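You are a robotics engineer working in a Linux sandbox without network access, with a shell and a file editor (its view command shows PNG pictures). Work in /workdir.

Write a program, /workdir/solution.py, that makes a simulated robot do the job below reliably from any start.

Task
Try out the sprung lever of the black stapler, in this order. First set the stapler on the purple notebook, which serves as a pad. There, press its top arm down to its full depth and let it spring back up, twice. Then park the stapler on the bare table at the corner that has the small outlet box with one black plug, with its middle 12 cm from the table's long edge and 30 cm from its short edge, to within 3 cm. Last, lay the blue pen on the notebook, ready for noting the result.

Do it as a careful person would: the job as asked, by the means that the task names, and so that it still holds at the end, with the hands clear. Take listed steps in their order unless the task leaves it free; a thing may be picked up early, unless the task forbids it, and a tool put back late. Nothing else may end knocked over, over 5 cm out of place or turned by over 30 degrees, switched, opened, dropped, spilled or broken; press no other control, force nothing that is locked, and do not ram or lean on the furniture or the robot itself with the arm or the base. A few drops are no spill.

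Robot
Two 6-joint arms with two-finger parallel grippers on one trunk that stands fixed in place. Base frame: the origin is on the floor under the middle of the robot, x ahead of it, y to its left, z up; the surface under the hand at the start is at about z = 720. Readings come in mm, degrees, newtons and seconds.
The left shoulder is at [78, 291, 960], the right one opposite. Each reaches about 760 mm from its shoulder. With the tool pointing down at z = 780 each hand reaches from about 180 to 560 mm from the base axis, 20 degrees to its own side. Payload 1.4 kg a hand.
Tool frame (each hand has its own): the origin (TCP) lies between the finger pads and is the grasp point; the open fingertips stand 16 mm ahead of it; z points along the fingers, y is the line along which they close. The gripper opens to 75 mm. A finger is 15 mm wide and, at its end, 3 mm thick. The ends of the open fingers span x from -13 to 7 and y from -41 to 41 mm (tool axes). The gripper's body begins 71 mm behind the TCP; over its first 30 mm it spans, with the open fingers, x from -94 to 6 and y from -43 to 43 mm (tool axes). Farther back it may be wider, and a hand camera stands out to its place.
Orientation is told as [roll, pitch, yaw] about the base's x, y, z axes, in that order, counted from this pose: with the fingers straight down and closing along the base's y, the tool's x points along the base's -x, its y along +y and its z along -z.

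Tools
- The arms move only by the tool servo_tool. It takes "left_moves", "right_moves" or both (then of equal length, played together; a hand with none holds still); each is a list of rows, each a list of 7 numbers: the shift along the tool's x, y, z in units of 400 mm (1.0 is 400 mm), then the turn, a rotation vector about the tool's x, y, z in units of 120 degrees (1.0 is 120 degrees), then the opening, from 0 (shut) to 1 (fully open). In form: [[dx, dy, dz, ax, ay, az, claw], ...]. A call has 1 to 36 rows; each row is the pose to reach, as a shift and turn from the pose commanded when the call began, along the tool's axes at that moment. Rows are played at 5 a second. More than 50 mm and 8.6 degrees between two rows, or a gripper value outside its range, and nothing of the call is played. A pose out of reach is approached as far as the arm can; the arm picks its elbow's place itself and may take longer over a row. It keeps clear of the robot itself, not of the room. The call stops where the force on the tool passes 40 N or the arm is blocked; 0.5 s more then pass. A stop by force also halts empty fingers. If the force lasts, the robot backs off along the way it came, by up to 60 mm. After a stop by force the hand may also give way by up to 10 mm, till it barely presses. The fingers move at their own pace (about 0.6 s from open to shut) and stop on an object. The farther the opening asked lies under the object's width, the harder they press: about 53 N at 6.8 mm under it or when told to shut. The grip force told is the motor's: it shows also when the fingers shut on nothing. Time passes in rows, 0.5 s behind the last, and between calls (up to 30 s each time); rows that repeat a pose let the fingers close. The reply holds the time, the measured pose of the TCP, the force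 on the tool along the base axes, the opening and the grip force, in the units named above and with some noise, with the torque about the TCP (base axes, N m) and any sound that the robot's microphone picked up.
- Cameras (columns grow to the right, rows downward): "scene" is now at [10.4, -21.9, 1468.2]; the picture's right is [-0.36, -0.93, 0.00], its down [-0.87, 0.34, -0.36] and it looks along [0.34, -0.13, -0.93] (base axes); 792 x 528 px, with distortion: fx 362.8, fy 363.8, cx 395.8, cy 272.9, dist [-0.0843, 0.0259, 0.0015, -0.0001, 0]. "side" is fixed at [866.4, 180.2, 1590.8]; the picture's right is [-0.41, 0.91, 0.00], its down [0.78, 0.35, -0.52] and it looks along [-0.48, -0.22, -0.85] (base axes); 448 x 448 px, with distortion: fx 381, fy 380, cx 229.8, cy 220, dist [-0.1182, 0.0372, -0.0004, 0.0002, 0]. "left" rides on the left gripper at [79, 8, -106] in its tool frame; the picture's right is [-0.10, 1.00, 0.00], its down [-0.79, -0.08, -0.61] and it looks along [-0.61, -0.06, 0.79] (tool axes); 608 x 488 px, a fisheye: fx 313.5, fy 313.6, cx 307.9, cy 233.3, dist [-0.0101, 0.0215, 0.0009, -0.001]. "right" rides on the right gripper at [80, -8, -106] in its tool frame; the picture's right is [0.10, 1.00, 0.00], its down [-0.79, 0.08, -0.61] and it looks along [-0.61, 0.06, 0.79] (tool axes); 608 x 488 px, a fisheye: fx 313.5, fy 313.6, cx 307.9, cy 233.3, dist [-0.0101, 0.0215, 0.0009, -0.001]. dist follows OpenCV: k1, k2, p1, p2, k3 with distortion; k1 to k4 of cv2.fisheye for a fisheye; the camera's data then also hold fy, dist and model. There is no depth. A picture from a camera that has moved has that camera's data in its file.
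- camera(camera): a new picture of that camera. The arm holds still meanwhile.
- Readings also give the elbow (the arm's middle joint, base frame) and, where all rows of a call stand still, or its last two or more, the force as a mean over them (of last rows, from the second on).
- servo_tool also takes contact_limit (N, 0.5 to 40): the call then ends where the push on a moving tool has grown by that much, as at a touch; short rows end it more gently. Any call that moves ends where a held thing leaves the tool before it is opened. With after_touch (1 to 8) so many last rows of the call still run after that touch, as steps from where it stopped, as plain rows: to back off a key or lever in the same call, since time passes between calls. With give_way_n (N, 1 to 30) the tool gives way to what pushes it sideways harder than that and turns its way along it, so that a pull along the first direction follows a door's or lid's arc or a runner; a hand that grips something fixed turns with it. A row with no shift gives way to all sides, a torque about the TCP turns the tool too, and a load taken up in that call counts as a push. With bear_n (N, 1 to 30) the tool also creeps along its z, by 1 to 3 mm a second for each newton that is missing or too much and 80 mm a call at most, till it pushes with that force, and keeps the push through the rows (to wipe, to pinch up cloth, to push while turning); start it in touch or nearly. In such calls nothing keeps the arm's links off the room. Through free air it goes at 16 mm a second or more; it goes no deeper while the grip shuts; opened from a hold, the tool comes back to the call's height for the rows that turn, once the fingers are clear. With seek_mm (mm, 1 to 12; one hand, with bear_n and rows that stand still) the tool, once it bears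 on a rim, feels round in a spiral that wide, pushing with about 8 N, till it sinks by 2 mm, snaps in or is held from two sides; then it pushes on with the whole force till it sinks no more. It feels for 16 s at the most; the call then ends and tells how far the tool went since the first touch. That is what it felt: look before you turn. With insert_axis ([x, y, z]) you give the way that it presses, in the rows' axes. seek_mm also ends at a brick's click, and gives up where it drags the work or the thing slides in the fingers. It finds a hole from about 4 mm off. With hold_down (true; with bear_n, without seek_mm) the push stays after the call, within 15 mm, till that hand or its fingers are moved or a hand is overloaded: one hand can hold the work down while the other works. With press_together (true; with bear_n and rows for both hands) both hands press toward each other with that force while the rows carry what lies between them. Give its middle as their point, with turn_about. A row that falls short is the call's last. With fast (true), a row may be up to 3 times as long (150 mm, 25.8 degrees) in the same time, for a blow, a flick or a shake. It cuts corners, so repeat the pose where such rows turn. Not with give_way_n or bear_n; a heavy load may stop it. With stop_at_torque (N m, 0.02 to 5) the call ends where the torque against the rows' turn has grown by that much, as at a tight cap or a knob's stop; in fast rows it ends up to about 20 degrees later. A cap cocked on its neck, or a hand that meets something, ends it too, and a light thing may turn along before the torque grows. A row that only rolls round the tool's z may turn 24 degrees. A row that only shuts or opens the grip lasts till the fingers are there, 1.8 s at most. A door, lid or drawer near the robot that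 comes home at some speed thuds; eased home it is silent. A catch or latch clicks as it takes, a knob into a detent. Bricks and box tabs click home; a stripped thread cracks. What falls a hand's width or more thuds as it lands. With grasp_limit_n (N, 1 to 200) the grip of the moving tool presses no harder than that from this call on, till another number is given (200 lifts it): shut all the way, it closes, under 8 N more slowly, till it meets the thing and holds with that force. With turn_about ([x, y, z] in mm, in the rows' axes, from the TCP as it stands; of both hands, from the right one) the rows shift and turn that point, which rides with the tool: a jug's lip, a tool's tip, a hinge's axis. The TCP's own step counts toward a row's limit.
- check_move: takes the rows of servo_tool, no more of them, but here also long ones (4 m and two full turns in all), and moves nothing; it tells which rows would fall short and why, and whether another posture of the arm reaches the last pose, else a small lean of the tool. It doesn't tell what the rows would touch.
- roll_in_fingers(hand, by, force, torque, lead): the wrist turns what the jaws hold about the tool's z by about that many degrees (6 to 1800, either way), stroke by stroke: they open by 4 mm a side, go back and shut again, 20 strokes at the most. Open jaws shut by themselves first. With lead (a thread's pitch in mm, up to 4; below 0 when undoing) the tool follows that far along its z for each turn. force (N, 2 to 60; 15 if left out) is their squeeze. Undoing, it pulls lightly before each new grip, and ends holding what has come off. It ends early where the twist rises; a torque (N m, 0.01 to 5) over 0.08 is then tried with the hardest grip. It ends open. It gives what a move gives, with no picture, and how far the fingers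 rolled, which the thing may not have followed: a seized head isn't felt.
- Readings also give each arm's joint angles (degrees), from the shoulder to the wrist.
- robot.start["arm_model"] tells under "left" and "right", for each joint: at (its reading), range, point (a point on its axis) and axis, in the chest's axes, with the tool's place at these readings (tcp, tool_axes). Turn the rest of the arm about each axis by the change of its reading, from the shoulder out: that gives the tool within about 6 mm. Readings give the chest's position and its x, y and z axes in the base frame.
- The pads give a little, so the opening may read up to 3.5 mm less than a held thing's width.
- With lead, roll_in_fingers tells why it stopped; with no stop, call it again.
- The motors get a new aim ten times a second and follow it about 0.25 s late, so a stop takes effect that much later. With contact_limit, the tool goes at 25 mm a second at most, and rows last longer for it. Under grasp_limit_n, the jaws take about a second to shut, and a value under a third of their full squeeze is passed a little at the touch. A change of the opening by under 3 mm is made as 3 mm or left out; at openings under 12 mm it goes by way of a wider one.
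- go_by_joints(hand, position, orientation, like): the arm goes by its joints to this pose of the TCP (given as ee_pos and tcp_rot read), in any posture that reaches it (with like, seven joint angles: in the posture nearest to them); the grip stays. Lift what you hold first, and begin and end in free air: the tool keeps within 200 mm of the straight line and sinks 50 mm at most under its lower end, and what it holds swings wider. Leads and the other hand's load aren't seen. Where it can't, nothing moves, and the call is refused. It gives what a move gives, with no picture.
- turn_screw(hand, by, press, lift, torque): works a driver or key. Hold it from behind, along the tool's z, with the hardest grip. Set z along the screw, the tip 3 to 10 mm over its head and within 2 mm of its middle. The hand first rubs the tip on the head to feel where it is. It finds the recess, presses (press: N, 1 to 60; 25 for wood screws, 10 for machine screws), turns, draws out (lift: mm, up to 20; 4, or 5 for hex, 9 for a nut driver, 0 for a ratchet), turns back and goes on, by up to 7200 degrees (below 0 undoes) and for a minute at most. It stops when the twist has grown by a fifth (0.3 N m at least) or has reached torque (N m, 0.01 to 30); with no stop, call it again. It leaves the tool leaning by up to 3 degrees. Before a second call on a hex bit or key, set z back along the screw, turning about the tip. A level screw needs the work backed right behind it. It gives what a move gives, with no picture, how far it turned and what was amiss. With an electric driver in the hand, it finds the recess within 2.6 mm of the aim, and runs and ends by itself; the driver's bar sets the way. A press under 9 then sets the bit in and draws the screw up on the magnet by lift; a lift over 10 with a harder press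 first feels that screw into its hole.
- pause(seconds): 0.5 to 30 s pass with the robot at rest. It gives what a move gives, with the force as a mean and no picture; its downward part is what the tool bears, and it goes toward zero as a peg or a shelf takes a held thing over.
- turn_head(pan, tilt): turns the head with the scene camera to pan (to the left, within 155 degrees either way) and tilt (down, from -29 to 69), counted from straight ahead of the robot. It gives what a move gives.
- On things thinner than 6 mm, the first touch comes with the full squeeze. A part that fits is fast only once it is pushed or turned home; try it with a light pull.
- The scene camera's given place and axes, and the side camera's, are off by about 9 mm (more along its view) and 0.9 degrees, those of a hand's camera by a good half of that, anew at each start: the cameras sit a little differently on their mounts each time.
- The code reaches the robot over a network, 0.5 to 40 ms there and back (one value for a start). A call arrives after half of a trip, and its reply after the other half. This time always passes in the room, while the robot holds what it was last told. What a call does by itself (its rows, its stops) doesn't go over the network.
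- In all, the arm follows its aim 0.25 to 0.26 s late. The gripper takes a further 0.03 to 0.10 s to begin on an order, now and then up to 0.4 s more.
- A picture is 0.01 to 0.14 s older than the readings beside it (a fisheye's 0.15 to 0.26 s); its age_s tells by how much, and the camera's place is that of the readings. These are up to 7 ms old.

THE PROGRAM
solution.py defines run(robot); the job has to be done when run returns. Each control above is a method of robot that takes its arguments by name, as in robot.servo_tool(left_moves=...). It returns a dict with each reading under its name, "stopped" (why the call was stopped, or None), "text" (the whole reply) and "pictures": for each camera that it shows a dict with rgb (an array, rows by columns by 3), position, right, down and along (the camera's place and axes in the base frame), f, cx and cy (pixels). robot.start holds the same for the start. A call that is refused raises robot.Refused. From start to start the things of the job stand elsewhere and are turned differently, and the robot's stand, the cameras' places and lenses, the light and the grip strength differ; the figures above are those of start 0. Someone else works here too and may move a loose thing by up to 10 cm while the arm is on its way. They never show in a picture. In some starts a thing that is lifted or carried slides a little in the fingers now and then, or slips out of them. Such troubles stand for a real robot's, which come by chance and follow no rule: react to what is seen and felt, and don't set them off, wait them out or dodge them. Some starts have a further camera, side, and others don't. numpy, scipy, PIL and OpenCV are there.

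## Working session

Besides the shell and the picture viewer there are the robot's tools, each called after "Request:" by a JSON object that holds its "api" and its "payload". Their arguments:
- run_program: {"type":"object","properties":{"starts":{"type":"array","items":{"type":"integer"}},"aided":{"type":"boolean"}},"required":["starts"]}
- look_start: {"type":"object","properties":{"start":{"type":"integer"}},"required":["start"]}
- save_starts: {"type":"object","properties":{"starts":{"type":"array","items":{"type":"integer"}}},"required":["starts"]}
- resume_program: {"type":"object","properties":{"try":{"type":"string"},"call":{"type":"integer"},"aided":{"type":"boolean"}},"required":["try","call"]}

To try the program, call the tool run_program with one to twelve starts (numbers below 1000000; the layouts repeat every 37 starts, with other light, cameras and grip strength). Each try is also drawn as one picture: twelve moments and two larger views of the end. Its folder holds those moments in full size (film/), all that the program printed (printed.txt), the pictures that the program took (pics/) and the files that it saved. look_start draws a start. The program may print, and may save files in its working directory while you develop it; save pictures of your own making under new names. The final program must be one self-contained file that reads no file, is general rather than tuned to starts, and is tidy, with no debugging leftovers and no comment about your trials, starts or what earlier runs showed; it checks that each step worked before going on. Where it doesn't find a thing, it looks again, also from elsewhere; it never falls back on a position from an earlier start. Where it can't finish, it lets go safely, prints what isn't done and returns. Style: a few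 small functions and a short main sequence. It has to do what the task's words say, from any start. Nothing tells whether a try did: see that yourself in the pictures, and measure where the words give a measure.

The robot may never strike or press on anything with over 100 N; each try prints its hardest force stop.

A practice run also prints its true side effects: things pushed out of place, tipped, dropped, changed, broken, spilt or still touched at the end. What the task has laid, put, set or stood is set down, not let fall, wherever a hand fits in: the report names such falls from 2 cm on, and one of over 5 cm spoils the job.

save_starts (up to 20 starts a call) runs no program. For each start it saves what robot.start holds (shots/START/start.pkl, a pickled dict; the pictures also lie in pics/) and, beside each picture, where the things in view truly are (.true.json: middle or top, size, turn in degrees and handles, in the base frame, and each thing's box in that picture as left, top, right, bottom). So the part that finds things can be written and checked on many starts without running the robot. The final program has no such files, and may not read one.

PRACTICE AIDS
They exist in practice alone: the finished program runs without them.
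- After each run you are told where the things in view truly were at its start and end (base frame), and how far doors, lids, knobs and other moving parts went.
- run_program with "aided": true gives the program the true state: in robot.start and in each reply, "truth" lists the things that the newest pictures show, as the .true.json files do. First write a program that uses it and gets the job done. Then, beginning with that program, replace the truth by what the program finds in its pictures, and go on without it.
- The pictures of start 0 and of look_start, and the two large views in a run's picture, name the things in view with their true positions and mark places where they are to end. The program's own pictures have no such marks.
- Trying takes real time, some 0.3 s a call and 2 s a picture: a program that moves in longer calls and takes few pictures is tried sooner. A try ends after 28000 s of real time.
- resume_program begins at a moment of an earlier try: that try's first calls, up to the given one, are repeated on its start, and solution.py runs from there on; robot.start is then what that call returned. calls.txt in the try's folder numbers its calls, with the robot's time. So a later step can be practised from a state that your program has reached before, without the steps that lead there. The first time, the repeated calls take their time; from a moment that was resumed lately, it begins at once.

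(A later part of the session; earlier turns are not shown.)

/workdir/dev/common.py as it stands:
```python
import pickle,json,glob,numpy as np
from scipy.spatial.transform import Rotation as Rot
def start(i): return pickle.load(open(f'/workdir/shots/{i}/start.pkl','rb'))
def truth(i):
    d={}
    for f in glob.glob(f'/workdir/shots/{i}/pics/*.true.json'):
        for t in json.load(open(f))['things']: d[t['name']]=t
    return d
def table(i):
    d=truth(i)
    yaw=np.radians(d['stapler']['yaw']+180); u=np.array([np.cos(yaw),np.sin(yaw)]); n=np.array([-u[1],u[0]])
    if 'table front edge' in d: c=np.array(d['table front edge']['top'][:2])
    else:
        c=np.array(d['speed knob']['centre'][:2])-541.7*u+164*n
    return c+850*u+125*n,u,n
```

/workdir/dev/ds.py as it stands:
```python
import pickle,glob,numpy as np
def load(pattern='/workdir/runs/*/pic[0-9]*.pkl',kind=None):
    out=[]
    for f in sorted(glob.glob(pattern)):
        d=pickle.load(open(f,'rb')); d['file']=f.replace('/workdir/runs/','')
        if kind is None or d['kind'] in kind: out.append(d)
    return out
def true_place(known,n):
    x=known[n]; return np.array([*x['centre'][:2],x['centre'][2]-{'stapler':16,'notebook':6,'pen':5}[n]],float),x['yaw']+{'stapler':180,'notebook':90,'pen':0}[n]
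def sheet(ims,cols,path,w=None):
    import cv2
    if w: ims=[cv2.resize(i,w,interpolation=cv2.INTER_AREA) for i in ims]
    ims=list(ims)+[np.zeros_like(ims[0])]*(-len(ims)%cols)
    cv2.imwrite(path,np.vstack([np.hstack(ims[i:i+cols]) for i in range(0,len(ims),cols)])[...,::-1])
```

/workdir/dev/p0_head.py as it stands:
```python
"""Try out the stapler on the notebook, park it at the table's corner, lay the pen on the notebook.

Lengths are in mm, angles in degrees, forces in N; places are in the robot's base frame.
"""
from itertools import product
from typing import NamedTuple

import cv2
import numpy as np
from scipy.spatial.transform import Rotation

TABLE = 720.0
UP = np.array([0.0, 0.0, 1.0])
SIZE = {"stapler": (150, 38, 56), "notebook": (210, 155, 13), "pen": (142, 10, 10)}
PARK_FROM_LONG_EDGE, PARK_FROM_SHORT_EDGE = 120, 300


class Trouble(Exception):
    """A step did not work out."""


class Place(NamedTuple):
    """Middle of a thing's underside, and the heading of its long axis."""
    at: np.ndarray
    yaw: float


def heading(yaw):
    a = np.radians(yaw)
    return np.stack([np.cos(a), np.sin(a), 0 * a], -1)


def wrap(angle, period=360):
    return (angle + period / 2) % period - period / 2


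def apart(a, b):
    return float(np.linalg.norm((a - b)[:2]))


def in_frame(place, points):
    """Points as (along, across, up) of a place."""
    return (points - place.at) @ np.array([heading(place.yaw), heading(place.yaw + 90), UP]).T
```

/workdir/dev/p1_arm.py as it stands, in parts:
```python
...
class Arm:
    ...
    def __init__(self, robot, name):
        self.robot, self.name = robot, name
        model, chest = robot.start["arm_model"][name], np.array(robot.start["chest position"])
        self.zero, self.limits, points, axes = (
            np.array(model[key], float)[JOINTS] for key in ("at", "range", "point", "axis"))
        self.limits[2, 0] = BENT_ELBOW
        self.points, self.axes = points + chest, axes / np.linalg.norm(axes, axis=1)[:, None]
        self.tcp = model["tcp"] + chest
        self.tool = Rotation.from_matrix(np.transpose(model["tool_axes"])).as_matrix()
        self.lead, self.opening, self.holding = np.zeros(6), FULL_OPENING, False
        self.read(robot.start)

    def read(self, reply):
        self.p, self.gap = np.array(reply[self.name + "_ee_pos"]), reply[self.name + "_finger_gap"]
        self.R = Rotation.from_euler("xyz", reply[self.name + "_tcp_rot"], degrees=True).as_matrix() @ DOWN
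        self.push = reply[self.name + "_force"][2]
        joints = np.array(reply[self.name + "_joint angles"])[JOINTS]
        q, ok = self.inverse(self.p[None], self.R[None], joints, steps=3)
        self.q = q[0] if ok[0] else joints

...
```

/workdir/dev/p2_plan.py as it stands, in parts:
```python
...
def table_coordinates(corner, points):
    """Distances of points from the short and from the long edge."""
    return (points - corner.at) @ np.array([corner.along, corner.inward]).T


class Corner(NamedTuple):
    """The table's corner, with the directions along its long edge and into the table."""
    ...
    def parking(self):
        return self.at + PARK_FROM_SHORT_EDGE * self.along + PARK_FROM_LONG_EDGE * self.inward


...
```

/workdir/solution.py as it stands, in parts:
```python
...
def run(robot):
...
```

View /workdir/tmp/a.png

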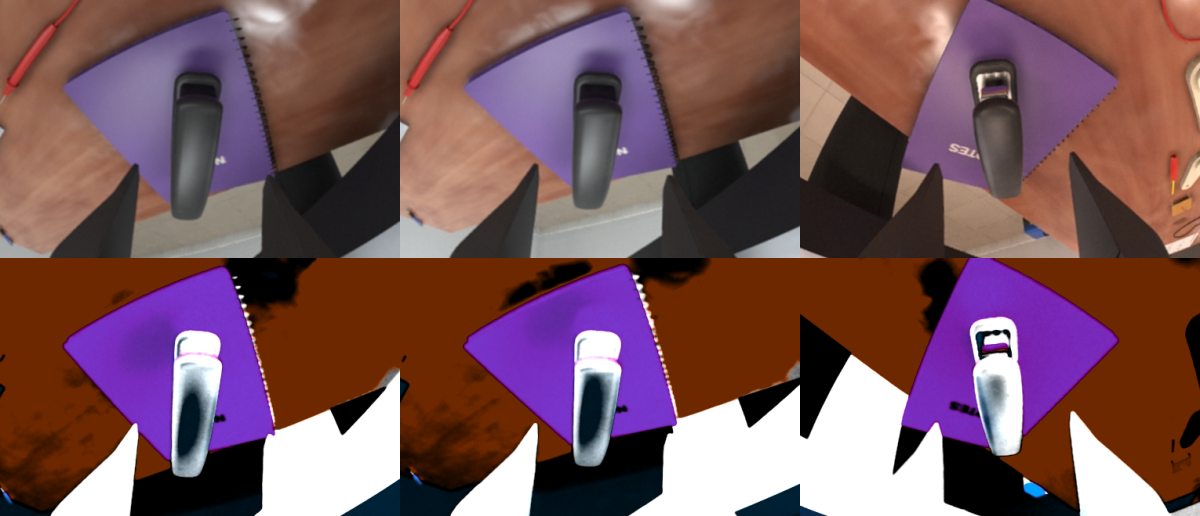

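View /workdir/tmp/b.png

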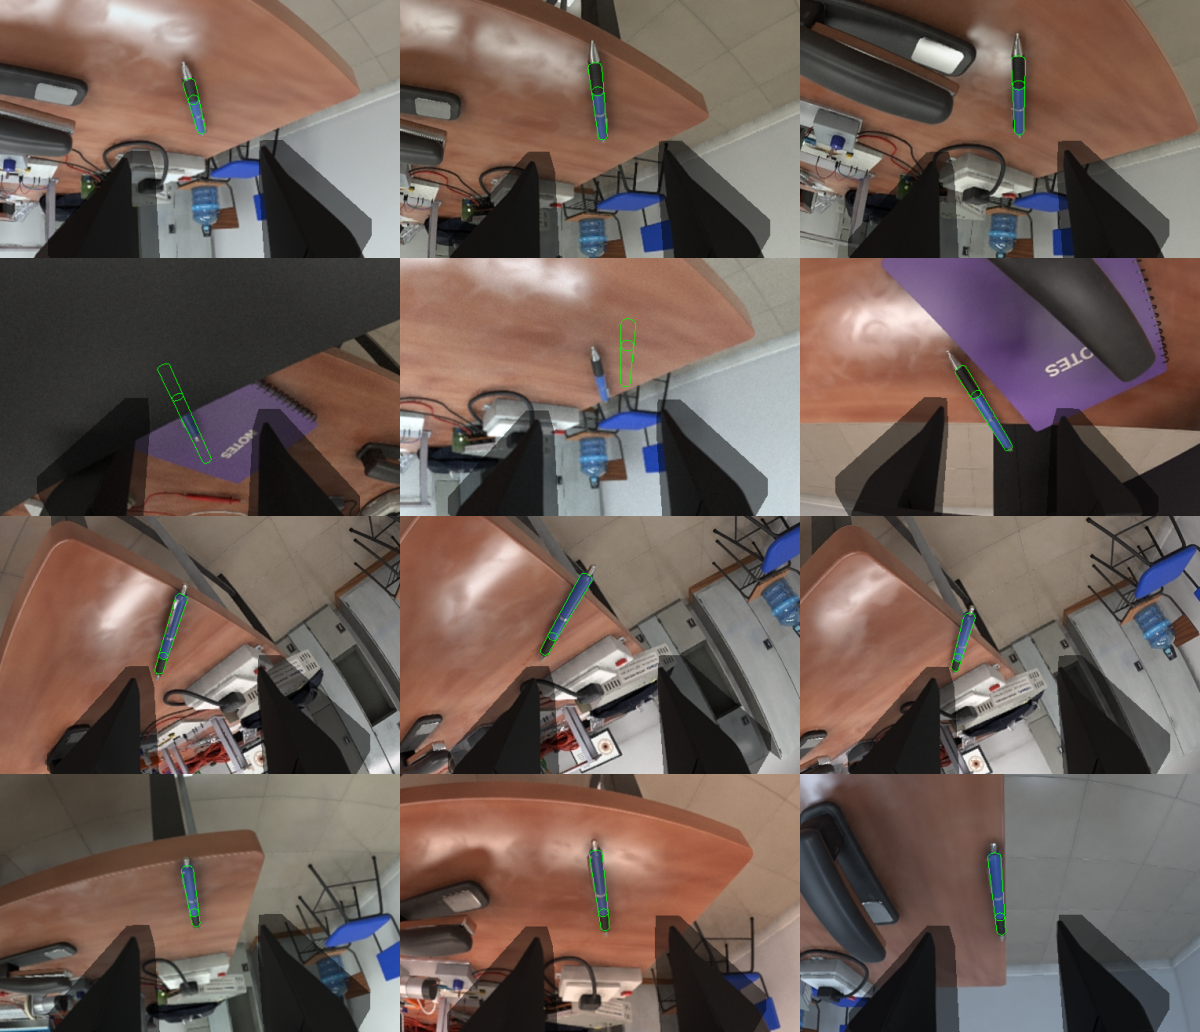

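```bash
cd /workdir/dev; cat > p3_vision.py <<'E'
# ---------------------------------------------------------------- seeing

CELL = 3.0
GRID = np.stack(np.meshgrid(np.arange(0, 1050, CELL), np.arange(-810, 870, CELL), TABLE, indexing="ij"), -1)[:, :, 0]
TABLE_THICKNESS = 20


def loft(*stations):
    """Points of a convex part with rounded upper edges, from (x, half width, bottom, top, radius)."""
    return np.array([(x, side * (w - inset * r), z) for x, w, low, high, r in stations for side in (-1, 1)
                     for inset, z in ((0, low), (0, high - r), (0.3, high - 0.3 * r), (1, high))], float)


def rod(start, end, radius):
    return np.array([(x, *(radius * heading(a)[:2] + [0, 5])) for x in (start, end) for a in range(0, 360, 30)])


SHAPES = {
    "stapler": {"black": [loft((-75, 11, 0, 8, 2), (-68, 19, 0, 8, 2), (68, 19, 0, 8, 2), (75, 11, 0, 8, 2)),
                          loft((-70, 16, 0, 34, 2), (-42, 16, 0, 34, 2)),
                          loft((-71, 14, 28, 42, 6), (-62, 18, 28, 46, 7), (-20, 18, 30, 54, 8),
                               (25, 17, 33, 56, 8), (62, 15, 36, 53, 8), (73, 10, 38, 48, 5))]},
    "notebook": {"purple": [loft((-105, 77, 10, 13, 0), (105, 77, 10, 13, 0))]},
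    "pen": {"blue": [rod(-62, 22, 4.5)], "black": [rod(25, 56, 4.5)]},
}


def placed(place, points):
    """Points given as (along, across, up) of a place, or of each of many."""
    axes = Rotation.from_euler("z", place.yaw, degrees=True).as_matrix()
    return place.at[..., None, :] + points @ np.swapaxes(axes, -1, -2)


def silhouette(parts, shape):
    mask = np.zeros(shape, np.uint8)
    for pixels in parts:
        cv2.fillConvexPoly(mask, cv2.convexHull((16 * pixels).astype(np.int32)), 1, shift=4)
    return mask


def grown(mask, by):
    return cv2.dilate(mask, cv2.getStructuringElement(cv2.MORPH_ELLIPSE, (2 * by + 1,) * 2))


def colour_matches(rgb):
    """How well each pixel matches each colour of the job, from -1 to 1, whatever the light."""
    rgb = cv2.GaussianBlur(rgb.astype(np.float32), (0, 0), 0.7) + 8
    tint, light = np.log(rgb[..., ::2] / rgb[..., 1:2]), rgb.max(-1)
    grey = (np.abs(tint).max(-1) < 0.2) & (light > 25) & (light < 0.7 * np.median(light))
    red, blue = np.moveaxis(tint - (np.median(tint[grey], 0) if grey.any() else 0), -1, 0)
    wood, chroma = np.minimum(red - 0.22, 0.05 - blue) / 0.06, np.hypot(red, blue)
    light /= np.median(light[wood > 1] if (wood > 1).any() else light)
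    black = np.maximum((0.7 - light - chroma) / 0.15, -chroma / 0.17)
    purple = np.maximum(np.minimum(blue - 0.17, red + 0.05) / 0.12, np.minimum(black, 0))
    match = dict(wood=wood, black=black, purple=purple, blue=(blue - 1.5 * red - 0.3) / 0.3,
                 white=np.minimum(light - 0.85, 0.2 - chroma) / 0.1)
    return {colour: np.clip(m, -1, 1).astype(np.float32) for colour, m in match.items()}


class View:
    """A picture: where points fall in it, and which colours they have."""

    def __init__(self, picture):
        self.picture, self.match = picture, colour_matches(picture["rgb"])

    def pixels(self, points):
        c = self.picture
        x, y, z = np.moveaxis((points - c["position"]) @ np.array([c["right"], c["down"], c["along"]]).T, -1, 0)
        k = c["dist"]
        if c["model"] == "fisheye":
            r = np.hypot(x, y) + 1e-9
            angle = np.arctan2(r, z)
            scale = angle * np.polyval([*k[::-1], 1], angle ** 2) / r
            u, v = x * scale, y * scale
        else:
            x, y = x / np.maximum(z, 1), y / np.maximum(z, 1)
            r2 = np.minimum(x * x + y * y, 3)
            scale = np.polyval([k[4], k[1], k[0], 1], r2)
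            u = x * scale + 2 * k[2] * x * y + k[3] * (r2 + 2 * x * x)
            v = y * scale + 2 * k[3] * x * y + k[2] * (r2 + 2 * y * y)
        return np.clip(np.stack([c["cx"] + c["f"] * u, c["cy"] + c["fy"] * v], -1), -2000, 3000)

    def ignore(self, parts, margin):
        """Take no evidence from where these convex parts are."""
        hidden = grown(silhouette([self.pixels(part) for part in parts], self.match["wood"].shape), margin)
        for match in self.match.values():
            match[hidden > 0] = 0

    def sample(self, colour, pixels):
        return cv2.remap(self.match[colour], pixels.astype(np.float32), None, cv2.INTER_LINEAR)

    def from_above(self, colour, height=0):
        """A colour's match over the cells of GRID, as if all stood this high over the table."""
        return self.sample(colour, self.pixels(GRID + height * UP))


def maximise(score, spread, rounds=18, count=100):
    """Search round zero for the arguments with the best score, by drawing ever closer samples."""
    random = np.random.default_rng(0)
    mean, cov = np.zeros(len(spread)), np.diag(np.square(spread))
    for k in range(rounds):
        trials = random.multivariate_normal(mean, cov, count if k else 6 * count)
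        steps = trials[np.argsort(-score(trials))[:count // 8]] - mean
        mean, cov = mean + steps.mean(0), 0.35 * cov + 0.65 * np.cov(steps.T) + 0.3 * np.outer(*[steps.mean(0)] * 2)
    return mean


def fit(view, name, guess, spread, wrist=None):
    """How well (up to 1) the thing's shape stands out near `guess`, and the place where it does so best.

    A hand's camera may be tipped about `wrist`, and be a little higher or lower, than it is read.
    """
    corners = view.pixels(placed(guess, np.concatenate(sum(SHAPES[name].values(), []))))
    size = np.ptp(corners, axis=0).max() + 1
    step, origin = size / 130, corners.min(0) - 0.7 * size
    window = origin + step * np.stack(np.meshgrid(*map(np.arange, np.ptp(corners, axis=0) / step + 182)), -1)
    maps = [view.sample(colour, window) for colour in SHAPES[name]]

    def masks(trials):
        places = Place(guess.at + np.c_[trials[:, :2], 0 * trials[:, 0]], guess.yaw + trials[:, 2])

        def pixels(part):
            points = placed(places, part)
            if wrist is not None:
                tip = Rotation.from_euler("xy", trials[:, 3:5], degrees=True).as_matrix()
                points = wrist + (points - wrist + trials[:, 5, None, None] * UP) @ tip
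            return (view.pixels(points) - origin) / step

        drawn = [zip(*map(pixels, parts)) for parts in SHAPES[name].values()]
        return ([silhouette(parts, window.shape[:2]) for parts in trial] for trial in zip(*drawn))

    def covered(layers):
        return sum(cv2.countNonZero(mask) * cv2.mean(match, mask)[0] for mask, match in zip(layers, maps))

    spread = np.array([spread, spread, spread / 3, *([] if wrist is None else [3, 3, 5])])
    area = np.sum(next(masks(0 * spread[None]))) + 1
    best = maximise(lambda trials: np.fromiter(map(covered, masks(trials)), float) / area
                    - 0.004 * np.square(trials / spread).sum(1), spread)
    layers = next(masks(best[None]))
    rims = [grown(mask, 9) - grown(mask, 3) for mask in layers]
    contrast = covered(layers) / (np.sum(layers) + 1) - covered(rims) / (np.sum(rims) + 1)
    fit.last = best
    return contrast / 2, Place(guess.at + [*best[:2], 0], guess.yaw + best[2])


def hand_parts(p, R, gap):
    finger = np.array([(7, 0, 16), (-8, 0, 16), (7, 4, 16), (-8, 4, 16),
                       (7, 0, -60), (-70, 0, -60), (7, 28, -50), (-70, 28, -50)], float) + [0, gap / 2, 0]
    body = np.array(list(product((-94, 6), (-45, 45), (-65, -101))), float)
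    return [p + part @ R.T for part in (finger, finger * [1, -1, 1], body)]


def likely_places(view, name, region, count=3):
    """Places in a region of GRID where the thing's main colour forms a patch of about its shape."""
    colour, parts = next(iter(SHAPES[name].items()))
    points, yaws = np.concatenate(parts), np.arange(0, 360, 10.0)
    above, responses = view.from_above(colour, points[:, 2].mean()), []
    for yaw in yaws:
        shape = silhouette([placed(Place(np.zeros(3), yaw), points)[:, 1::-1] / CELL + 60], (121, 121))
        blur = 2 + int(points[:, 2].max() / 2 / CELL)
        rim = grown(shape, blur + 4) - grown(shape, blur)
        responses.append(cv2.filter2D(above, -1, shape / shape.sum() - rim / rim.sum()))
    best, turn = np.where(region, np.max(responses, 0), -2), np.argmax(responses, 0)
    for _ in range(count):
        cell = np.unravel_index(best.argmax(), best.shape)
        yield Place(GRID[cell], yaws[turn[cell]])
        best[np.linalg.norm(GRID - GRID[cell], axis=-1) < 70] = -2


def table_edges(view):
    """For each half degree of inward direction, the length and offset of the wood's outer edge."""
    wood = cv2.morphologyEx((view.from_above("wood") > 0).astype(np.uint8), cv2.MORPH_OPEN, np.ones((3, 3), np.uint8))
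    outlines = cv2.findContours(wood, cv2.RETR_EXTERNAL, cv2.CHAIN_APPROX_NONE)[0]
    column, row = max(outlines, key=len, default=np.zeros((1, 1, 2), int))[:, 0].T
    hidden = np.pad(view.from_above("black") >= 0, 1, constant_values=True)
    free = cv2.blur(hidden.astype(np.float32), (9, 9), borderType=cv2.BORDER_REPLICATE)[row + 1, column + 1] < 0.15
    edges = []
    for inward in heading(np.arange(0, 360, 0.5)):
        depth = GRID[row, column] @ inward
        offsets = depth.min() + np.arange(0, 45, 1.5)
        near = (np.abs(depth[:, None] - offsets) < 3.5) & free[:, None]
        k = np.argmax(near.sum(0) - (depth[:, None] < offsets - 6).sum(0))
        edges.append((CELL * near[:, k].sum(), depth[near[:, k]].mean() - CELL / 2) if near[:, k].any() else (0, 0))
    return np.array(edges).T


def outlet_box(view, corner):
    """How clearly a light box with a black plug stands by the corner's short edge (up to 1)."""
    plug = grown(np.pad(np.ones((1, 1), np.uint8), 20), 5)
    around = grown(plug, 9) - grown(plug, 4)
    response = np.minimum(cv2.filter2D(view.from_above("black", 55), -1, plug / plug.sum()),
                          cv2.filter2D(view.from_above("white", 55).clip(0), -1, 2 * around / around.sum()))
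    u, n = np.moveaxis(table_coordinates(corner, GRID), -1, 0)
    return response[(u > 0) & (u < 200) & (n > 0) & (n < 500)].max(initial=0)


def find_corner(view):
    """The corner with the outlet box; the long edge is the one that the robot stands at."""
    length, offset = table_edges(view)
    k = np.argmax(length * np.roll(length, -180))
    pair = np.array([k, k + 180]) % len(length)
    pair = pair[np.argsort(offset[pair])]
    along, inward = heading(pair / 2)
    outside = np.maximum(0, offset[pair] - heading(pair / 2) @ view.picture["position"])
    u, n = offset[pair] + outside * TABLE_THICKNESS / (view.picture["position"][2] - TABLE)
    find_corner.last = length[pair]
    return Corner(u * along + n * inward + TABLE * UP, along, inward)
E
cat > t_scene.py <<'E'
import sys,time
from ds import *
exec(open('p0_head.py').read()+open('p1_arm.py').read()+open('p2_plan.py').read()+open('p3_vision.py').read())
np.set_printoptions(precision=0,suppress=True,linewidth=170)
import common
def surveys():
    for d in load(kind=['survey']): yield d
if __name__=='__main__':
  seen={}
  for d in surveys():
    st=int(d['file'].split('/')[0].split('start')[1]); seen[st]=seen.get(st,0)+1
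    if seen[st] not in (1,2,5,6,7): continue
    t=time.time(); v=View(d['cam']); c=find_corner(v); C,u,n=common.table(st%37); TC=Corner(np.r_[C,720],-np.r_[u,0],-np.r_[n,0])
    s=f"{d['file'][4:-4]} c{table_coordinates(TC,c.parking())-[300,120]} L{find_corner.last} o{outlet_box(v,c):.2f}"
    region=(table_coordinates(c,GRID).min(-1)>-15)&(np.linalg.norm(GRID[...,:2],axis=-1)<900)
    for name in SIZE:
        T=Place(*true_place(d['known'],name))
        R=[fit(v,name,Place(np.r_[g.at[:2],T.at[2]],g.yaw+f),15) for g in likely_places(v,name,region) for f in (0,180)]
        q,P=max(R,key=lambda r:r[0]); per=180 if name=='notebook' else 360
        flip=max(r[0] for r in R if abs(wrap(r[1].yaw-P.yaw))>90); other=max([r[0] for r in R if apart(r[1].at,P.at)>100],default=0)
        s+=f" | {table_coordinates(c,P.at)-table_coordinates(TC,T.at)} {wrap(P.yaw-T.yaw,per):.0f} q{q:.2f} f{flip:.2f} o{other:.2f}"
    print(s,f'{time.time()-t:.0f}s',flush=True)
E
python3 t_scene.py
```

```text
start0/pic00 c[-1.  0.] L[201. 372.] o1.00 | [-2.  3.] 176 q0.71 f0.70 o0.41 | [1. 0.] 1 q0.91 f0.91 o0.00 | [-4.  8.] 1 q0.37 f0.30 o0.20 8s
start0/pic03 c[-0.  0.] L[204. 372.] o1.00 | [-3.  5.] 178 q0.75 f0.74 o0.40 | [1. 1.] 2 q0.91 f0.91 o0.00 | [-4.  8.] 1 q0.37 f0.30 o0.20 7s
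start0/pic17 c[-1.  0.] L[201. 372.] o1.00 | [0. 4.] 178 q0.79 f0.78 o0.35 | [0. 0.] 1 q0.80 f0.80 o0.00 | [-4.  8.] 1 q0.37 f0.31 o0.20 7s
start0/pic23 c[-0.  0.] L[207. 372.] o1.00 | [-3.  4.] 177 q0.74 f0.74 o0.40 | [1. 0.] 2 q0.91 f0.91 o0.00 | [-4.  8.] 1 q0.37 f0.30 o0.20 7s
start0/pic29 c[-1.  0.] L[201. 381.] o1.00 | [-2.  4.] 177 q0.74 f0.74 o0.40 | [1. 1.] 2 q0.89 f0.89 o0.00 | [3. 3.] -0 q0.64 f0.52 o0.20 6s
start10/pic00 c[-32.  24.] L[204. 354.] o1.00 | [13.  1.] 178 q0.74 f0.73 o0.25 | [24.  5.] -1 q0.86 f0.86 o0.00 | [3. 8.] 1 q0.65 f0.50 o0.24 6s
start10/pic06 c[-32.  24.] L[198. 393.] o1.00 | [23.  7.] 178 q0.89 f0.88 o0.25 | [24.  8.] -2 q0.75 f0.75 o0.00 | [4. 6.] 1 q0.65 f0.49 o0.24 6s
start10/pic20 c[-32.  24.] L[195. 396.] o1.00 | [12.  6.] 176 q0.82 f0.82 o0.22 | [23.  8.] -1 q0.87 f0.87 o0.00 | [4. 6.] 1 q0.65 f0.50 o0.24 6s
start10/pic23 c[-32.  24.] L[195. 396.] o1.00 | [13.  6.] -3 q0.83 f0.82 o0.21 | [24.  8.] -1 q0.87 f0.87 o0.00 | [3. 8.] 0 q0.65 f0.50 o0.24 6s
start10/pic29 c[-32.  24.] L[195. 396.] o1.00 | [12.  6.] -3 q0.83 f0.83 o0.21 | [24.  8.] -1 q0.84 f0.84 o0.00 | [22.  6.] 0 q0.71 f0.58 o0.24 6s
start11/pic00 c[-39.  -9.] L[198. 411.] o1.00 | [7. 2.] 177 q0.73 f0.73 o0.27 | [ 6. -0.] 1 q0.93 f0.93 o0.00 | [-6.  8.] 1 q0.37 f0.31 o0.22 6s
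start11/pic02 c[-39.  -9.] L[201. 411.] o1.00 | [6. 3.] 174 q0.70 f0.69 o0.28 | [ 6. -0.] 1 q0.93 f0.93 o0.00 | [-5.  8.] 2 q0.36 f0.31 o0.22 5s
start11/pic16 c[-39.  -9.] L[201. 411.] o1.00 | [8. 5.] 178 q0.78 f0.77 o0.25 | [ 7. -1.] 1 q0.81 f0.81 o0.00 | [-5.  8.] 1 q0.36 f0.31 o0.21 5s
start11/pic17 c[-39.  -9.] L[201. 411.] o1.00 | [8. 5.] 178 q0.78 f0.77 o0.26 | [ 7. -1.] 1 q0.81 f0.81 o0.00 | [-6.  8.] 1 q0.36 f0.31 o0.22 6s
start11/pic18 c[-39.  -9.] L[198. 408.] o1.00 | [8. 4.] 178 q0.78 f0.77 o0.27 | [ 7. -1.] 1 q0.81 f0.81 o0.00 | [-6.  8.] 1 q0.36 f0.31 o0.22 6s
start23/pic00 c[  1. -13.] L[192. 390.] o1.00 | [-0.  2.] 176 q0.72 f0.71 o0.30 | [ 0. -0.] 0 q0.89 f0.89 o0.00 | [318. 246.] 132 q0.20 f0.17 o0.06 6s
start23/pic06 c[  1. -13.] L[192. 399.] o1.00 | [1. 3.] 1 q0.83 f0.82 o0.31 | [-0.  2.] 1 q0.78 f0.78 o0.00 | [871. 572.] 170 q0.20 f0.17 o0.20 6s
start23/pic20 c[  1. -12.] L[189. 405.] o1.00 | [-1.  2.] 177 q0.74 f0.74 o0.30 | [0. 0.] 0 q0.88 f0.88 o0.00 | [872. 572.] 170 q0.19 f0.17 o0.19 6s
start23/pic24 c[  1. -13.] L[192. 396.] o1.00 | [-1.  2.] 177 q0.74 f0.73 o0.31 | [-0.  1.] 1 q0.88 f0.88 o0.00 | [-3. -4.] -2 q0.42 f0.36 o0.20 5s
start23/pic28 c[  1. -13.] L[183. 390.] o1.00 | [-1.  2.] 177 q0.75 f0.74 o0.30 | [1. 1.] -0 q0.88 f0.88 o0.00 | [-3. -4.] -1 q0.49 f0.41 o0.19 6s
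start4/pic00 c[-6. -1.] L[204. 309.] o1.00 | [2. 7.] -4 q0.59 f0.56 o0.23 | [7. 1.] -0 q0.84 f0.84 o0.00 | [-1. -2.] -2 q0.34 f0.26 o0.20 6s
start4/pic06 c[-6. -1.] L[210. 303.] o1.00 | [6. 5.] 179 q0.85 f0.84 o0.24 | [7. 5.] -0 q0.74 f0.74 o0.00 | [-1. -4.] -2 q0.34 f0.27 o0.20 6s
start4/pic20 c[-6. -2.] L[207. 309.] o1.00 | [3. 2.] 176 q0.76 f0.75 o0.23 | [8. 4.] -0 q0.85 f0.85 o0.00 | [-0. -3.] -3 q0.33 f0.26 o0.19 6s
start4/pic26 c[-6. -2.] L[207. 294.] o1.00 | [3. 2.] 176 q0.76 f0.74 o0.23 | [7. 1.] -0 q0.82 f0.82 o0.00 | [4. 2.] 0 q0.63 f0.50 o0.19 6s
start6/pic00 c[-20.  -9.] L[ 360. 1017.] o1.00 | [6. 1.] 177 q0.87 f0.87 o0.33 | [ 9. -2.] -1 q0.92 f0.92 o0.00 | [ 1. -1.] -1 q0.59 f0.42 o0.23 6s
start6/pic06 c[-20.  -9.] L[ 363. 1011.] o1.00 | [12.  1.] 178 q0.85 f0.84 o0.33 | [ 9. -2.] -1 q0.80 f0.80 o0.00 | [ 1. -1.] -1 q0.58 f0.42 o0.22 5s
start6/pic20 c[-20.  -9.] L[ 354. 1020.] o1.00 | [ 5. -0.] 176 q0.87 f0.86 o0.33 | [ 9. -2.] -1 q0.92 f0.92 o0.00 | [ 1. -1.] -1 q0.60 f0.43 o0.23 6s
start6/pic26 c[-20.  -9.] L[ 363. 1008.] o1.00 | [5. 0.] 176 q0.87 f0.86 o0.34 | [ 9. -2.] -1 q0.90 f0.90 o0.00 | [11.  0.] -1 q0.71 f0.55 o0.22 7s
start9/pic00 c[-3. -9.] L[192. 372.] o1.00 | [2. 2.] 177 q0.81 f0.80 o0.32 | [3. 2.] -2 q0.94 f0.94 o0.00 | [ 3. -1.] -1 q0.68 f0.52 o0.35 6s
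start9/pic06 c[-3. -9.] L[192. 366.] o1.00 | [3. 2.] 177 q0.81 f0.81 o0.32 | [3. 2.] -2 q0.83 f0.83 o0.00 | [ 2. -2.] -1 q0.69 f0.53 o0.24 5s
start9/pic20 c[-3. -9.] L[195. 366.] o1.00 | [1. 1.] 176 q0.80 f0.78 o0.32 | [3. 2.] -2 q0.94 f0.94 o0.00 | [ 3. -2.] -1 q0.68 f0.53 o0.28 5s
start9/pic24 c[-3. -9.] L[192. 369.] o1.00 | [1. 1.] 176 q0.80 f0.78 o0.32 | [3. 2.] -2 q0.94 f0.94 o0.00 | [ 3. -1.] -1 q0.69 f0.53 o0.30 5s
start9/pic30 c[-3. -9.] L[192. 432.] o1.00 | [1. 1.] 176 q0.80 f0.78 o0.31 | [3. 3.] -2 q0.91 f0.91 o0.00 | [ 4. -0.] -2 q0.67 f0.51 o0.23 5s
```

```bash
cd /workdir/dev; python3 - <<'E'
from t_scene import *
ims=[];ims2=[];ims3=[];ims4=[]
for r in ('010_start23','010_start4','010_start11','009_start0','010_start10','010_start6'):
    d=load(f'/workdir/runs/{r}/pic00.pkl')[0]; v=View(d['cam']); c=find_corner(v); st=int(r.split('start')[1]); C,u,n=common.table(st); TC=Corner(np.r_[C,720],-np.r_[u,0],-np.r_[n,0])
    def crop(name,h,im):
        T=Place(*true_place(d['known'],name)); uu,nn=table_coordinates(TC,T.at); x,y=v.pixels(c.at+uu*c.along+nn*c.inward+(25 if name=='stapler' else 5)*UP).astype(int)
        return cv2.resize(im[y-h:y+h,x-h:x+h],(200,200),interpolation=cv2.INTER_CUBIC)
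    ims.append(crop('pen',36,d['cam']['rgb']))
    rgb=d['cam']['rgb'].astype(np.float32)+8; b=np.log(rgb[...,2]/rgb[...,1])-1.5*np.log(rgb[...,0]/rgb[...,1])
    ims2.append(crop('pen',36,cv2.applyColorMap(np.clip(b*110+128,0,255).astype(np.uint8),cv2.COLORMAP_JET)[...,::-1]))
    g=lambda im:(255*(im/255.)**.6).astype(np.uint8)
    ims3.append(crop('stapler',48,g(d['cam']['rgb'])))
    d=load(f'/workdir/runs/{r}/pic*.pkl',kind=['survey']); d=d[2] if st in(0,) else d[1] if st!=11 else d[3]; v=View(d['cam'])
    ims4.append(crop('stapler',52,g(d['cam']['rgb'])))
sheet(ims+ims2+ims3+ims4,6,'/workdir/tmp/a.png')
E
```

```text
(no output)
```

View /workdir/tmp/a.png

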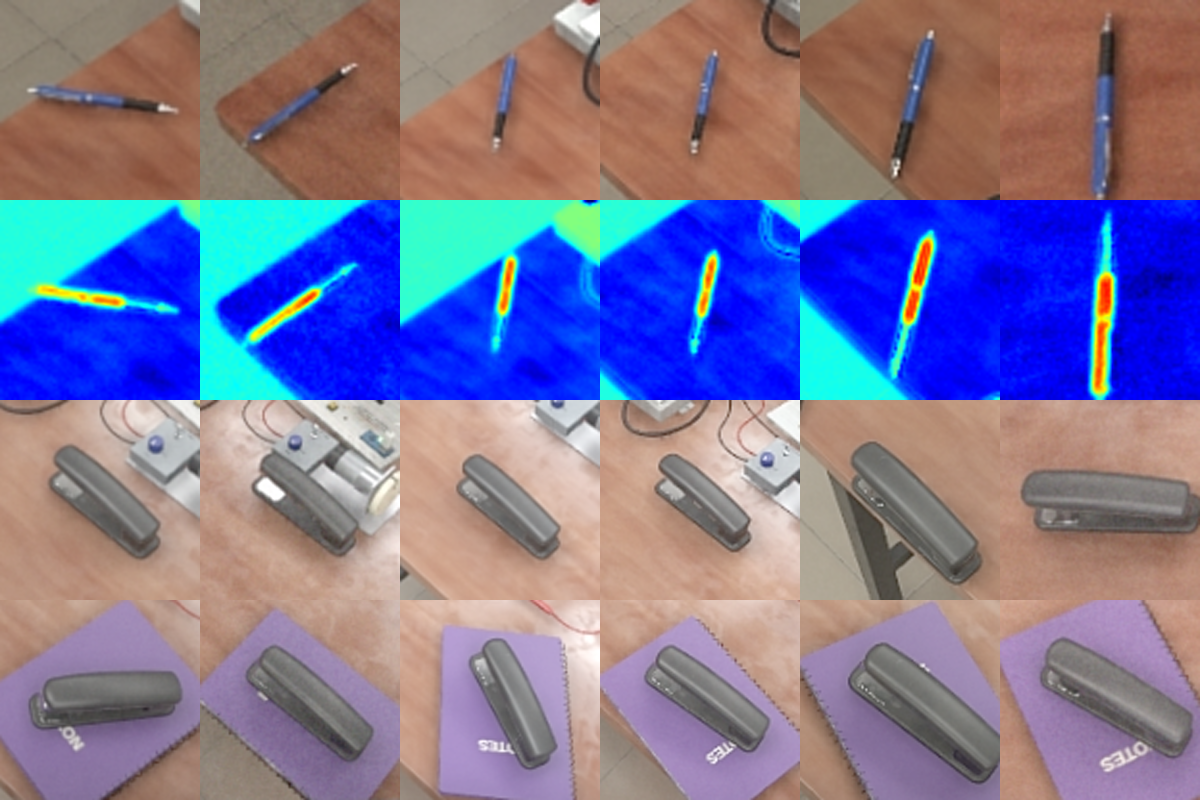

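```bash
cd /workdir/dev; sed -i 's|blue=(blue - 1.5 \* red - 0.3) / 0.3|blue=(blue - 2.5 * red - 0.15) / 0.25|' p3_vision.py; cat > fit_model.py <<'E'
from t_scene import *
import json
items=[]
seen=set()
for d in load(kind=['survey','hand stapler']):
    T=Place(*true_place(d['known'],'stapler')); run=d['file'].split('/')[0]
    key=(run,d['kind'],tuple(T.at),round(d.get('p',[0,0,0])[2]/10))
    if key in seen or d.get('holding') or d.get('gap',75)<70 or d['known']['stapler']['tilt']>1: continue
    if d['file'] in('009_start0/pic02.pkl','010_start11/pic01.pkl'): continue
    seen.add(key); v=View(d['cam']); w=d.get('p')
    if w is None:
        c=find_corner(v); C,u,n=common.table(int(run.split('start')[1])); TC=Corner(np.r_[C,720],-np.r_[u,0],-np.r_[n,0])
        uu,nn=table_coordinates(TC,T.at); T=Place(np.r_[(c.at+uu*c.along+nn*c.inward)[:2],T.at[2]],T.yaw)
    else: v.ignore(hand_parts(d['p'],d['R'],d['gap']),10)
    v.match={'black':v.match['black']}; items.append([v,T,w])
print(len(items),flush=True)
th=np.array([11,68,8,  -70,-42,16,   -69,14,28,42,6, -62,18,28,46,7, -20,18,30,54,8, 25,17,33,56,8, 62,15,36,53,8, 74,10,38,48,5],float); th0=th.copy()
def shape(t): return [loft((-75,t[0],0,t[2],2),(-t[1],19,0,t[2],2),(t[1],19,0,t[2],2),(75,t[0],0,t[2],2)),loft((t[3],t[5],0,34,2),(t[4],t[5],0,34,2)),loft(*t[6:].reshape(-1,5))]
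for it in range(5):
    SHAPES['stapler']['black']=shape(th); pre=[]
    for item in items:
        v,T,w=item; q,P=fit(v,'stapler',T,10,w); b=fit.last
        def proj(pts,v=v,P=P,w=w,b=b):
            p=placed(P,pts)
            if w is not None: p=w+(p-w+b[5]*UP)@Rotation.from_euler('xy',b[3:5],degrees=True).as_matrix()
            return v.pixels(p)
        px=proj(np.concatenate(shape(th))); size=np.ptp(px,axis=0).max(); step=size/260; o=px.min(0)-.1*size
        win=o+step*np.stack(np.meshgrid(*map(np.arange,np.ptp(px,axis=0)/step+52)),-1); m=v.sample('black',win)
        pre.append((proj,o,step,m,silhouette([(proj(p)-o)/step for p in shape(th)],m.shape).sum()))
    def total(t):
        S=shape(t); s=0
        for proj,o,step,m,a in pre:
            k=silhouette([(proj(p)-o)/step for p in S],m.shape); s+=cv2.countNonZero(k)*cv2.mean(m,k)[0]/a
        return s/len(pre)-2e-6*((t-th0)**2).sum()
    cur=total(th)
    for st in (2,1,.5):
        for i in range(len(th)):
            if i in (16,21): continue
            for s in (st,-st):
                t=th.copy(); t[i]+=s; n=total(t)
                if n>cur: th,cur=t,n; break
    print(it,round(cur,4),th.tolist(),flush=True)
E
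time python3 fit_model.py
```

```text
84
0 0.7117 [10.5, 68.0, 5.0, -68.5, -42.0, 14.0, -69.5, 15.5, 29.5, 41.5, 7.5, -61.0, 18.0, 27.0, 43.0, 9.0, -20.0, 18.0, 30.0, 51.5, 8.5, 25.0, 17.5, 34.0, 56.5, 8.5, 64.5, 15.5, 39.5, 53.5, 8.5, 70.5, 6.5, 38.5, 44.5, 7.5]
1 0.7274 [11.0, 66.0, 3.0, -67.5, -42.0, 13.5, -69.5, 15.5, 31.0, 42.0, 9.5, -60.0, 18.0, 28.5, 41.5, 9.5, -20.0, 18.0, 30.0, 49.5, 7.5, 25.0, 17.5, 35.5, 55.0, 7.0, 64.0, 16.0, 43.0, 54.5, 10.0, 68.0, 7.0, 39.0, 45.0, 6.0]
2 0.7362 [11.0, 66.0, 2.5, -67.5, -42.0, 13.5, -69.5, 15.5, 32.0, 41.5, 9.5, -58.5, 18.0, 27.0, 41.0, 9.5, -20.0, 18.0, 30.0, 48.5, 7.5, 25.0, 18.0, 36.0, 53.5, 7.5, 63.5, 16.0, 46.0, 55.5, 10.5, 67.5, 7.5, 38.5, 45.5, 6.0]
3 0.7384 [11.5, 65.5, 2.5, -67.5, -42.0, 13.0, -69.5, 16.0, 32.0, 41.5, 9.5, -56.0, 18.0, 28.5, 41.0, 9.5, -20.0, 18.0, 30.0, 48.0, 7.5, 25.0, 18.0, 35.5, 52.5, 7.5, 63.0, 16.0, 46.5, 56.0, 10.0, 67.5, 7.0, 38.5, 46.0, 5.0]
4 0.7399 [11.0, 66.5, 2.0, -67.5, -42.0, 13.0, -69.5, 15.5, 32.0, 41.0, 9.0, -55.5, 18.0, 27.5, 40.5, 9.5, -20.0, 18.0, 29.5, 46.5, 6.5, 25.0, 18.0, 36.0, 52.5, 7.5, 62.5, 16.0, 46.5, 56.5, 10.5, 67.5, 5.5, 38.0, 45.0, 5.0]
real	1m58.974s
user	1m58.578s
sys	0m0.564s
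```

```bash
cd /workdir/dev; python3 - <<'E'
s=open('p3_vision.py').read()
a=s.index('    "stapler": {"black"'); b=s.index('    "notebook": {"purple"')
s=s[:a]+'''    "stapler": {"black": [loft((-75, 11, 0, 4, 2), (-66, 19, 0, 4, 2), (66, 19, 0, 4, 2), (75, 11, 0, 4, 2)),
                          loft((-68, 13, 0, 34, 2), (-42, 13, 0, 34, 2)),
                          loft((-69, 15.5, 31, 42, 9), (-58, 18, 28, 42, 9), (-20, 18, 30, 49, 7),
                               (25, 18, 35, 54, 7), (63, 16, 44, 56, 10), (69, 7, 40, 48, 5))]},
'''+s[b:]
open('p3_vision.py','w').write(s)
E
cat > t_flip.py <<'E'
from t_scene import *
np.set_printoptions(precision=2,linewidth=170)
out={}
seen=set()
for d in load(kind=['survey','hand stapler']):
    T=Place(*true_place(d['known'],'stapler')); run=d['file'].split('/')[0]
    key=(run,d['kind'],tuple(T.at),round(d.get('p',[0,0,0])[2]/10))
    if key in seen or d.get('holding') or d.get('gap',75)<70: continue
    seen.add(key); v=View(d['cam']); w=d.get('p')
    if w is None:
        c=find_corner(v); C,u,n=common.table(int(run.split('start')[1])%37); TC=Corner(np.r_[C,720],-np.r_[u,0],-np.r_[n,0])
        uu,nn=table_coordinates(TC,T.at); T=Place(np.r_[(c.at+uu*c.along+nn*c.inward)[:2],T.at[2]],T.yaw)
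    else: v.ignore(hand_parts(d['p'],d['R'],d['gap']),10)
    q,P=fit(v,'stapler',T,15,w); b=fit.last; q2,P2=fit(v,'stapler',Place(T.at,T.yaw+180),15,w)
    out.setdefault((run,d['kind']),[]).append(f"{q:.2f}/{100*(q-q2):.1f}/{in_frame(T,P.at)[0]:.0f}"+(f"/{b[5]:.0f}" if w is not None else ''))
for k,v in out.items(): print(k[0][4:],k[1][:4],*v)
E
python3 t_flip.py
```

```text
start0 surv 0.73/0.8/2 0.75/-1.3/3 0.81/0.1/-2 0.81/0.1/-1 0.81/-0.0/-2 0.76/0.2/4
start0 hand 0.92/4.8/3/5 0.74/21.5/-2/14 0.91/4.8/2/4 0.84/2.4/1/2 0.80/2.8/0/6 0.84/1.7/2/2 0.81/1.0/1/6 0.82/5.1/3/4 0.76/6.2/-0/7
start10 surv 0.75/1.8/-13 0.91/2.5/-24 0.90/2.2/-25 0.90/2.7/-23 0.85/3.5/-12
start10 hand 0.82/1.5/-1/-6 0.61/-1.7/-5/-2 0.91/1.6/1/-6 0.75/-2.7/-5/-3 0.91/1.3/0/-6 0.75/-2.8/-5/-3 0.90/1.0/4/-7 0.79/-1.7/-4/-5
start11 surv 0.75/0.7/-6 0.72/0.3/-7 0.80/1.0/-5 0.80/1.0/-5 0.80/-0.0/-3 0.81/0.2/-5
start11 hand 0.84/4.0/38/-7 0.88/1.0/15/-8 0.92/1.8/14/-9 0.89/0.4/9/-10
start23 surv 0.74/0.3/1 0.85/1.6/-4 0.85/1.3/-4 0.76/-0.3/2
start23 hand 0.88/3.3/14/8 0.89/4.6/12/15 0.63/3.4/11/0 0.85/4.3/12/8 0.63/2.7/13/0 0.85/3.3/11/8
start4 surv 0.63/3.3/-3 0.87/-0.1/-8 0.87/0.5/-8 0.78/0.8/-3
start4 hand 0.71/1.5/2/2 0.48/-6.2/-21/16 0.93/0.8/-2/-3 0.87/-0.1/-3/-0 0.93/1.8/1/-5 0.86/-0.5/-2/-2
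start6 surv 0.89/1.1/-6 0.87/0.6/-10 0.87/0.6/-10 0.86/0.5/-9 0.89/1.2/-5
start6 hand 0.88/0.7/-5/-1 0.76/8.3/-4/-0 0.94/1.3/7/1 0.85/0.9/5/3 0.94/1.3/6/-0 0.83/0.2/5/4 0.75/1.3/1/1 0.76/9.1/0/3
start9 surv 0.83/0.7/-2 0.83/0.4/-4 0.84/0.3/-5 0.83/0.4/-5 0.81/0.8/-1
start9 hand 0.87/3.1/10/3 0.71/3.3/7/5 0.88/1.6/8/-3 0.80/0.9/7/-1 0.88/2.4/8/-4 0.79/0.3/6/-1 0.83/5.3/12/1 0.80/5.0/8/3
```

```bash
cd /workdir/dev; python3 - <<'E'
s=open('p3_vision.py').read()
s=s.replace("    fit.last = best\n","    fit.last = best; fit.sum = covered(layers) * step * step; fit.area = area * step * step; fit.prior = np.square(best / spread)[3:].sum()\n")
open('p3_vision.py','w').write(s)
s=open('t_flip.py').read()
s=s.replace("b=fit.last; q2","b=fit.last; s1,a1,p1=fit.sum,fit.area,fit.prior; q2")
s=s[:s.index("    out.setdefault")]+'''    if w is not None and d['p'][2]-T.at[2]<97: continue
    out.setdefault((run,d['kind']),[]).append(f"{100*(s1-fit.sum)/a1:.1f}"+(f"({.4*(fit.prior-p1):.1f})" if w is not None else ''))
for k,v in out.items(): print(k[0][4:],k[1][:4],*v)
'''
open('t_flip2.py','w').write(s)
E
python3 t_flip2.py
```

```text
start0 surv 0.8 -1.4 0.5 0.6 0.4 0.2
start0 hand 3.5(2.3) 3.8(2.4) 2.9(1.7) 2.4(2.3) 3.2(1.7)
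start10 surv 2.9 3.9 3.7 3.9 4.0
start10 hand 1.6(-0.3) 2.1(0.1) 2.1(0.0) 2.1(-0.0)
start11 surv 1.1 1.0 1.6 1.6 0.4 1.0
start11 hand 3.2(0.1) 1.6(-0.6)
start23 surv 0.7 2.4 2.1 0.0
start23 hand 2.9(1.6) 2.1(-0.0) 1.8(0.1)
start4 surv 1.8 0.6 1.2 1.4
start4 hand 0.6(0.8) 2.1(0.6) 2.8(0.5)
start6 surv 2.9 1.5 1.3 1.1 3.1
start6 hand 1.9(1.1) 2.0(1.3) 2.2(1.0) 2.1(1.0)
start9 surv 1.1 1.2 1.2 1.3 1.1
start9 hand 2.5(1.2) 2.9(0.9) 3.1(0.6) 2.6(1.0)
```

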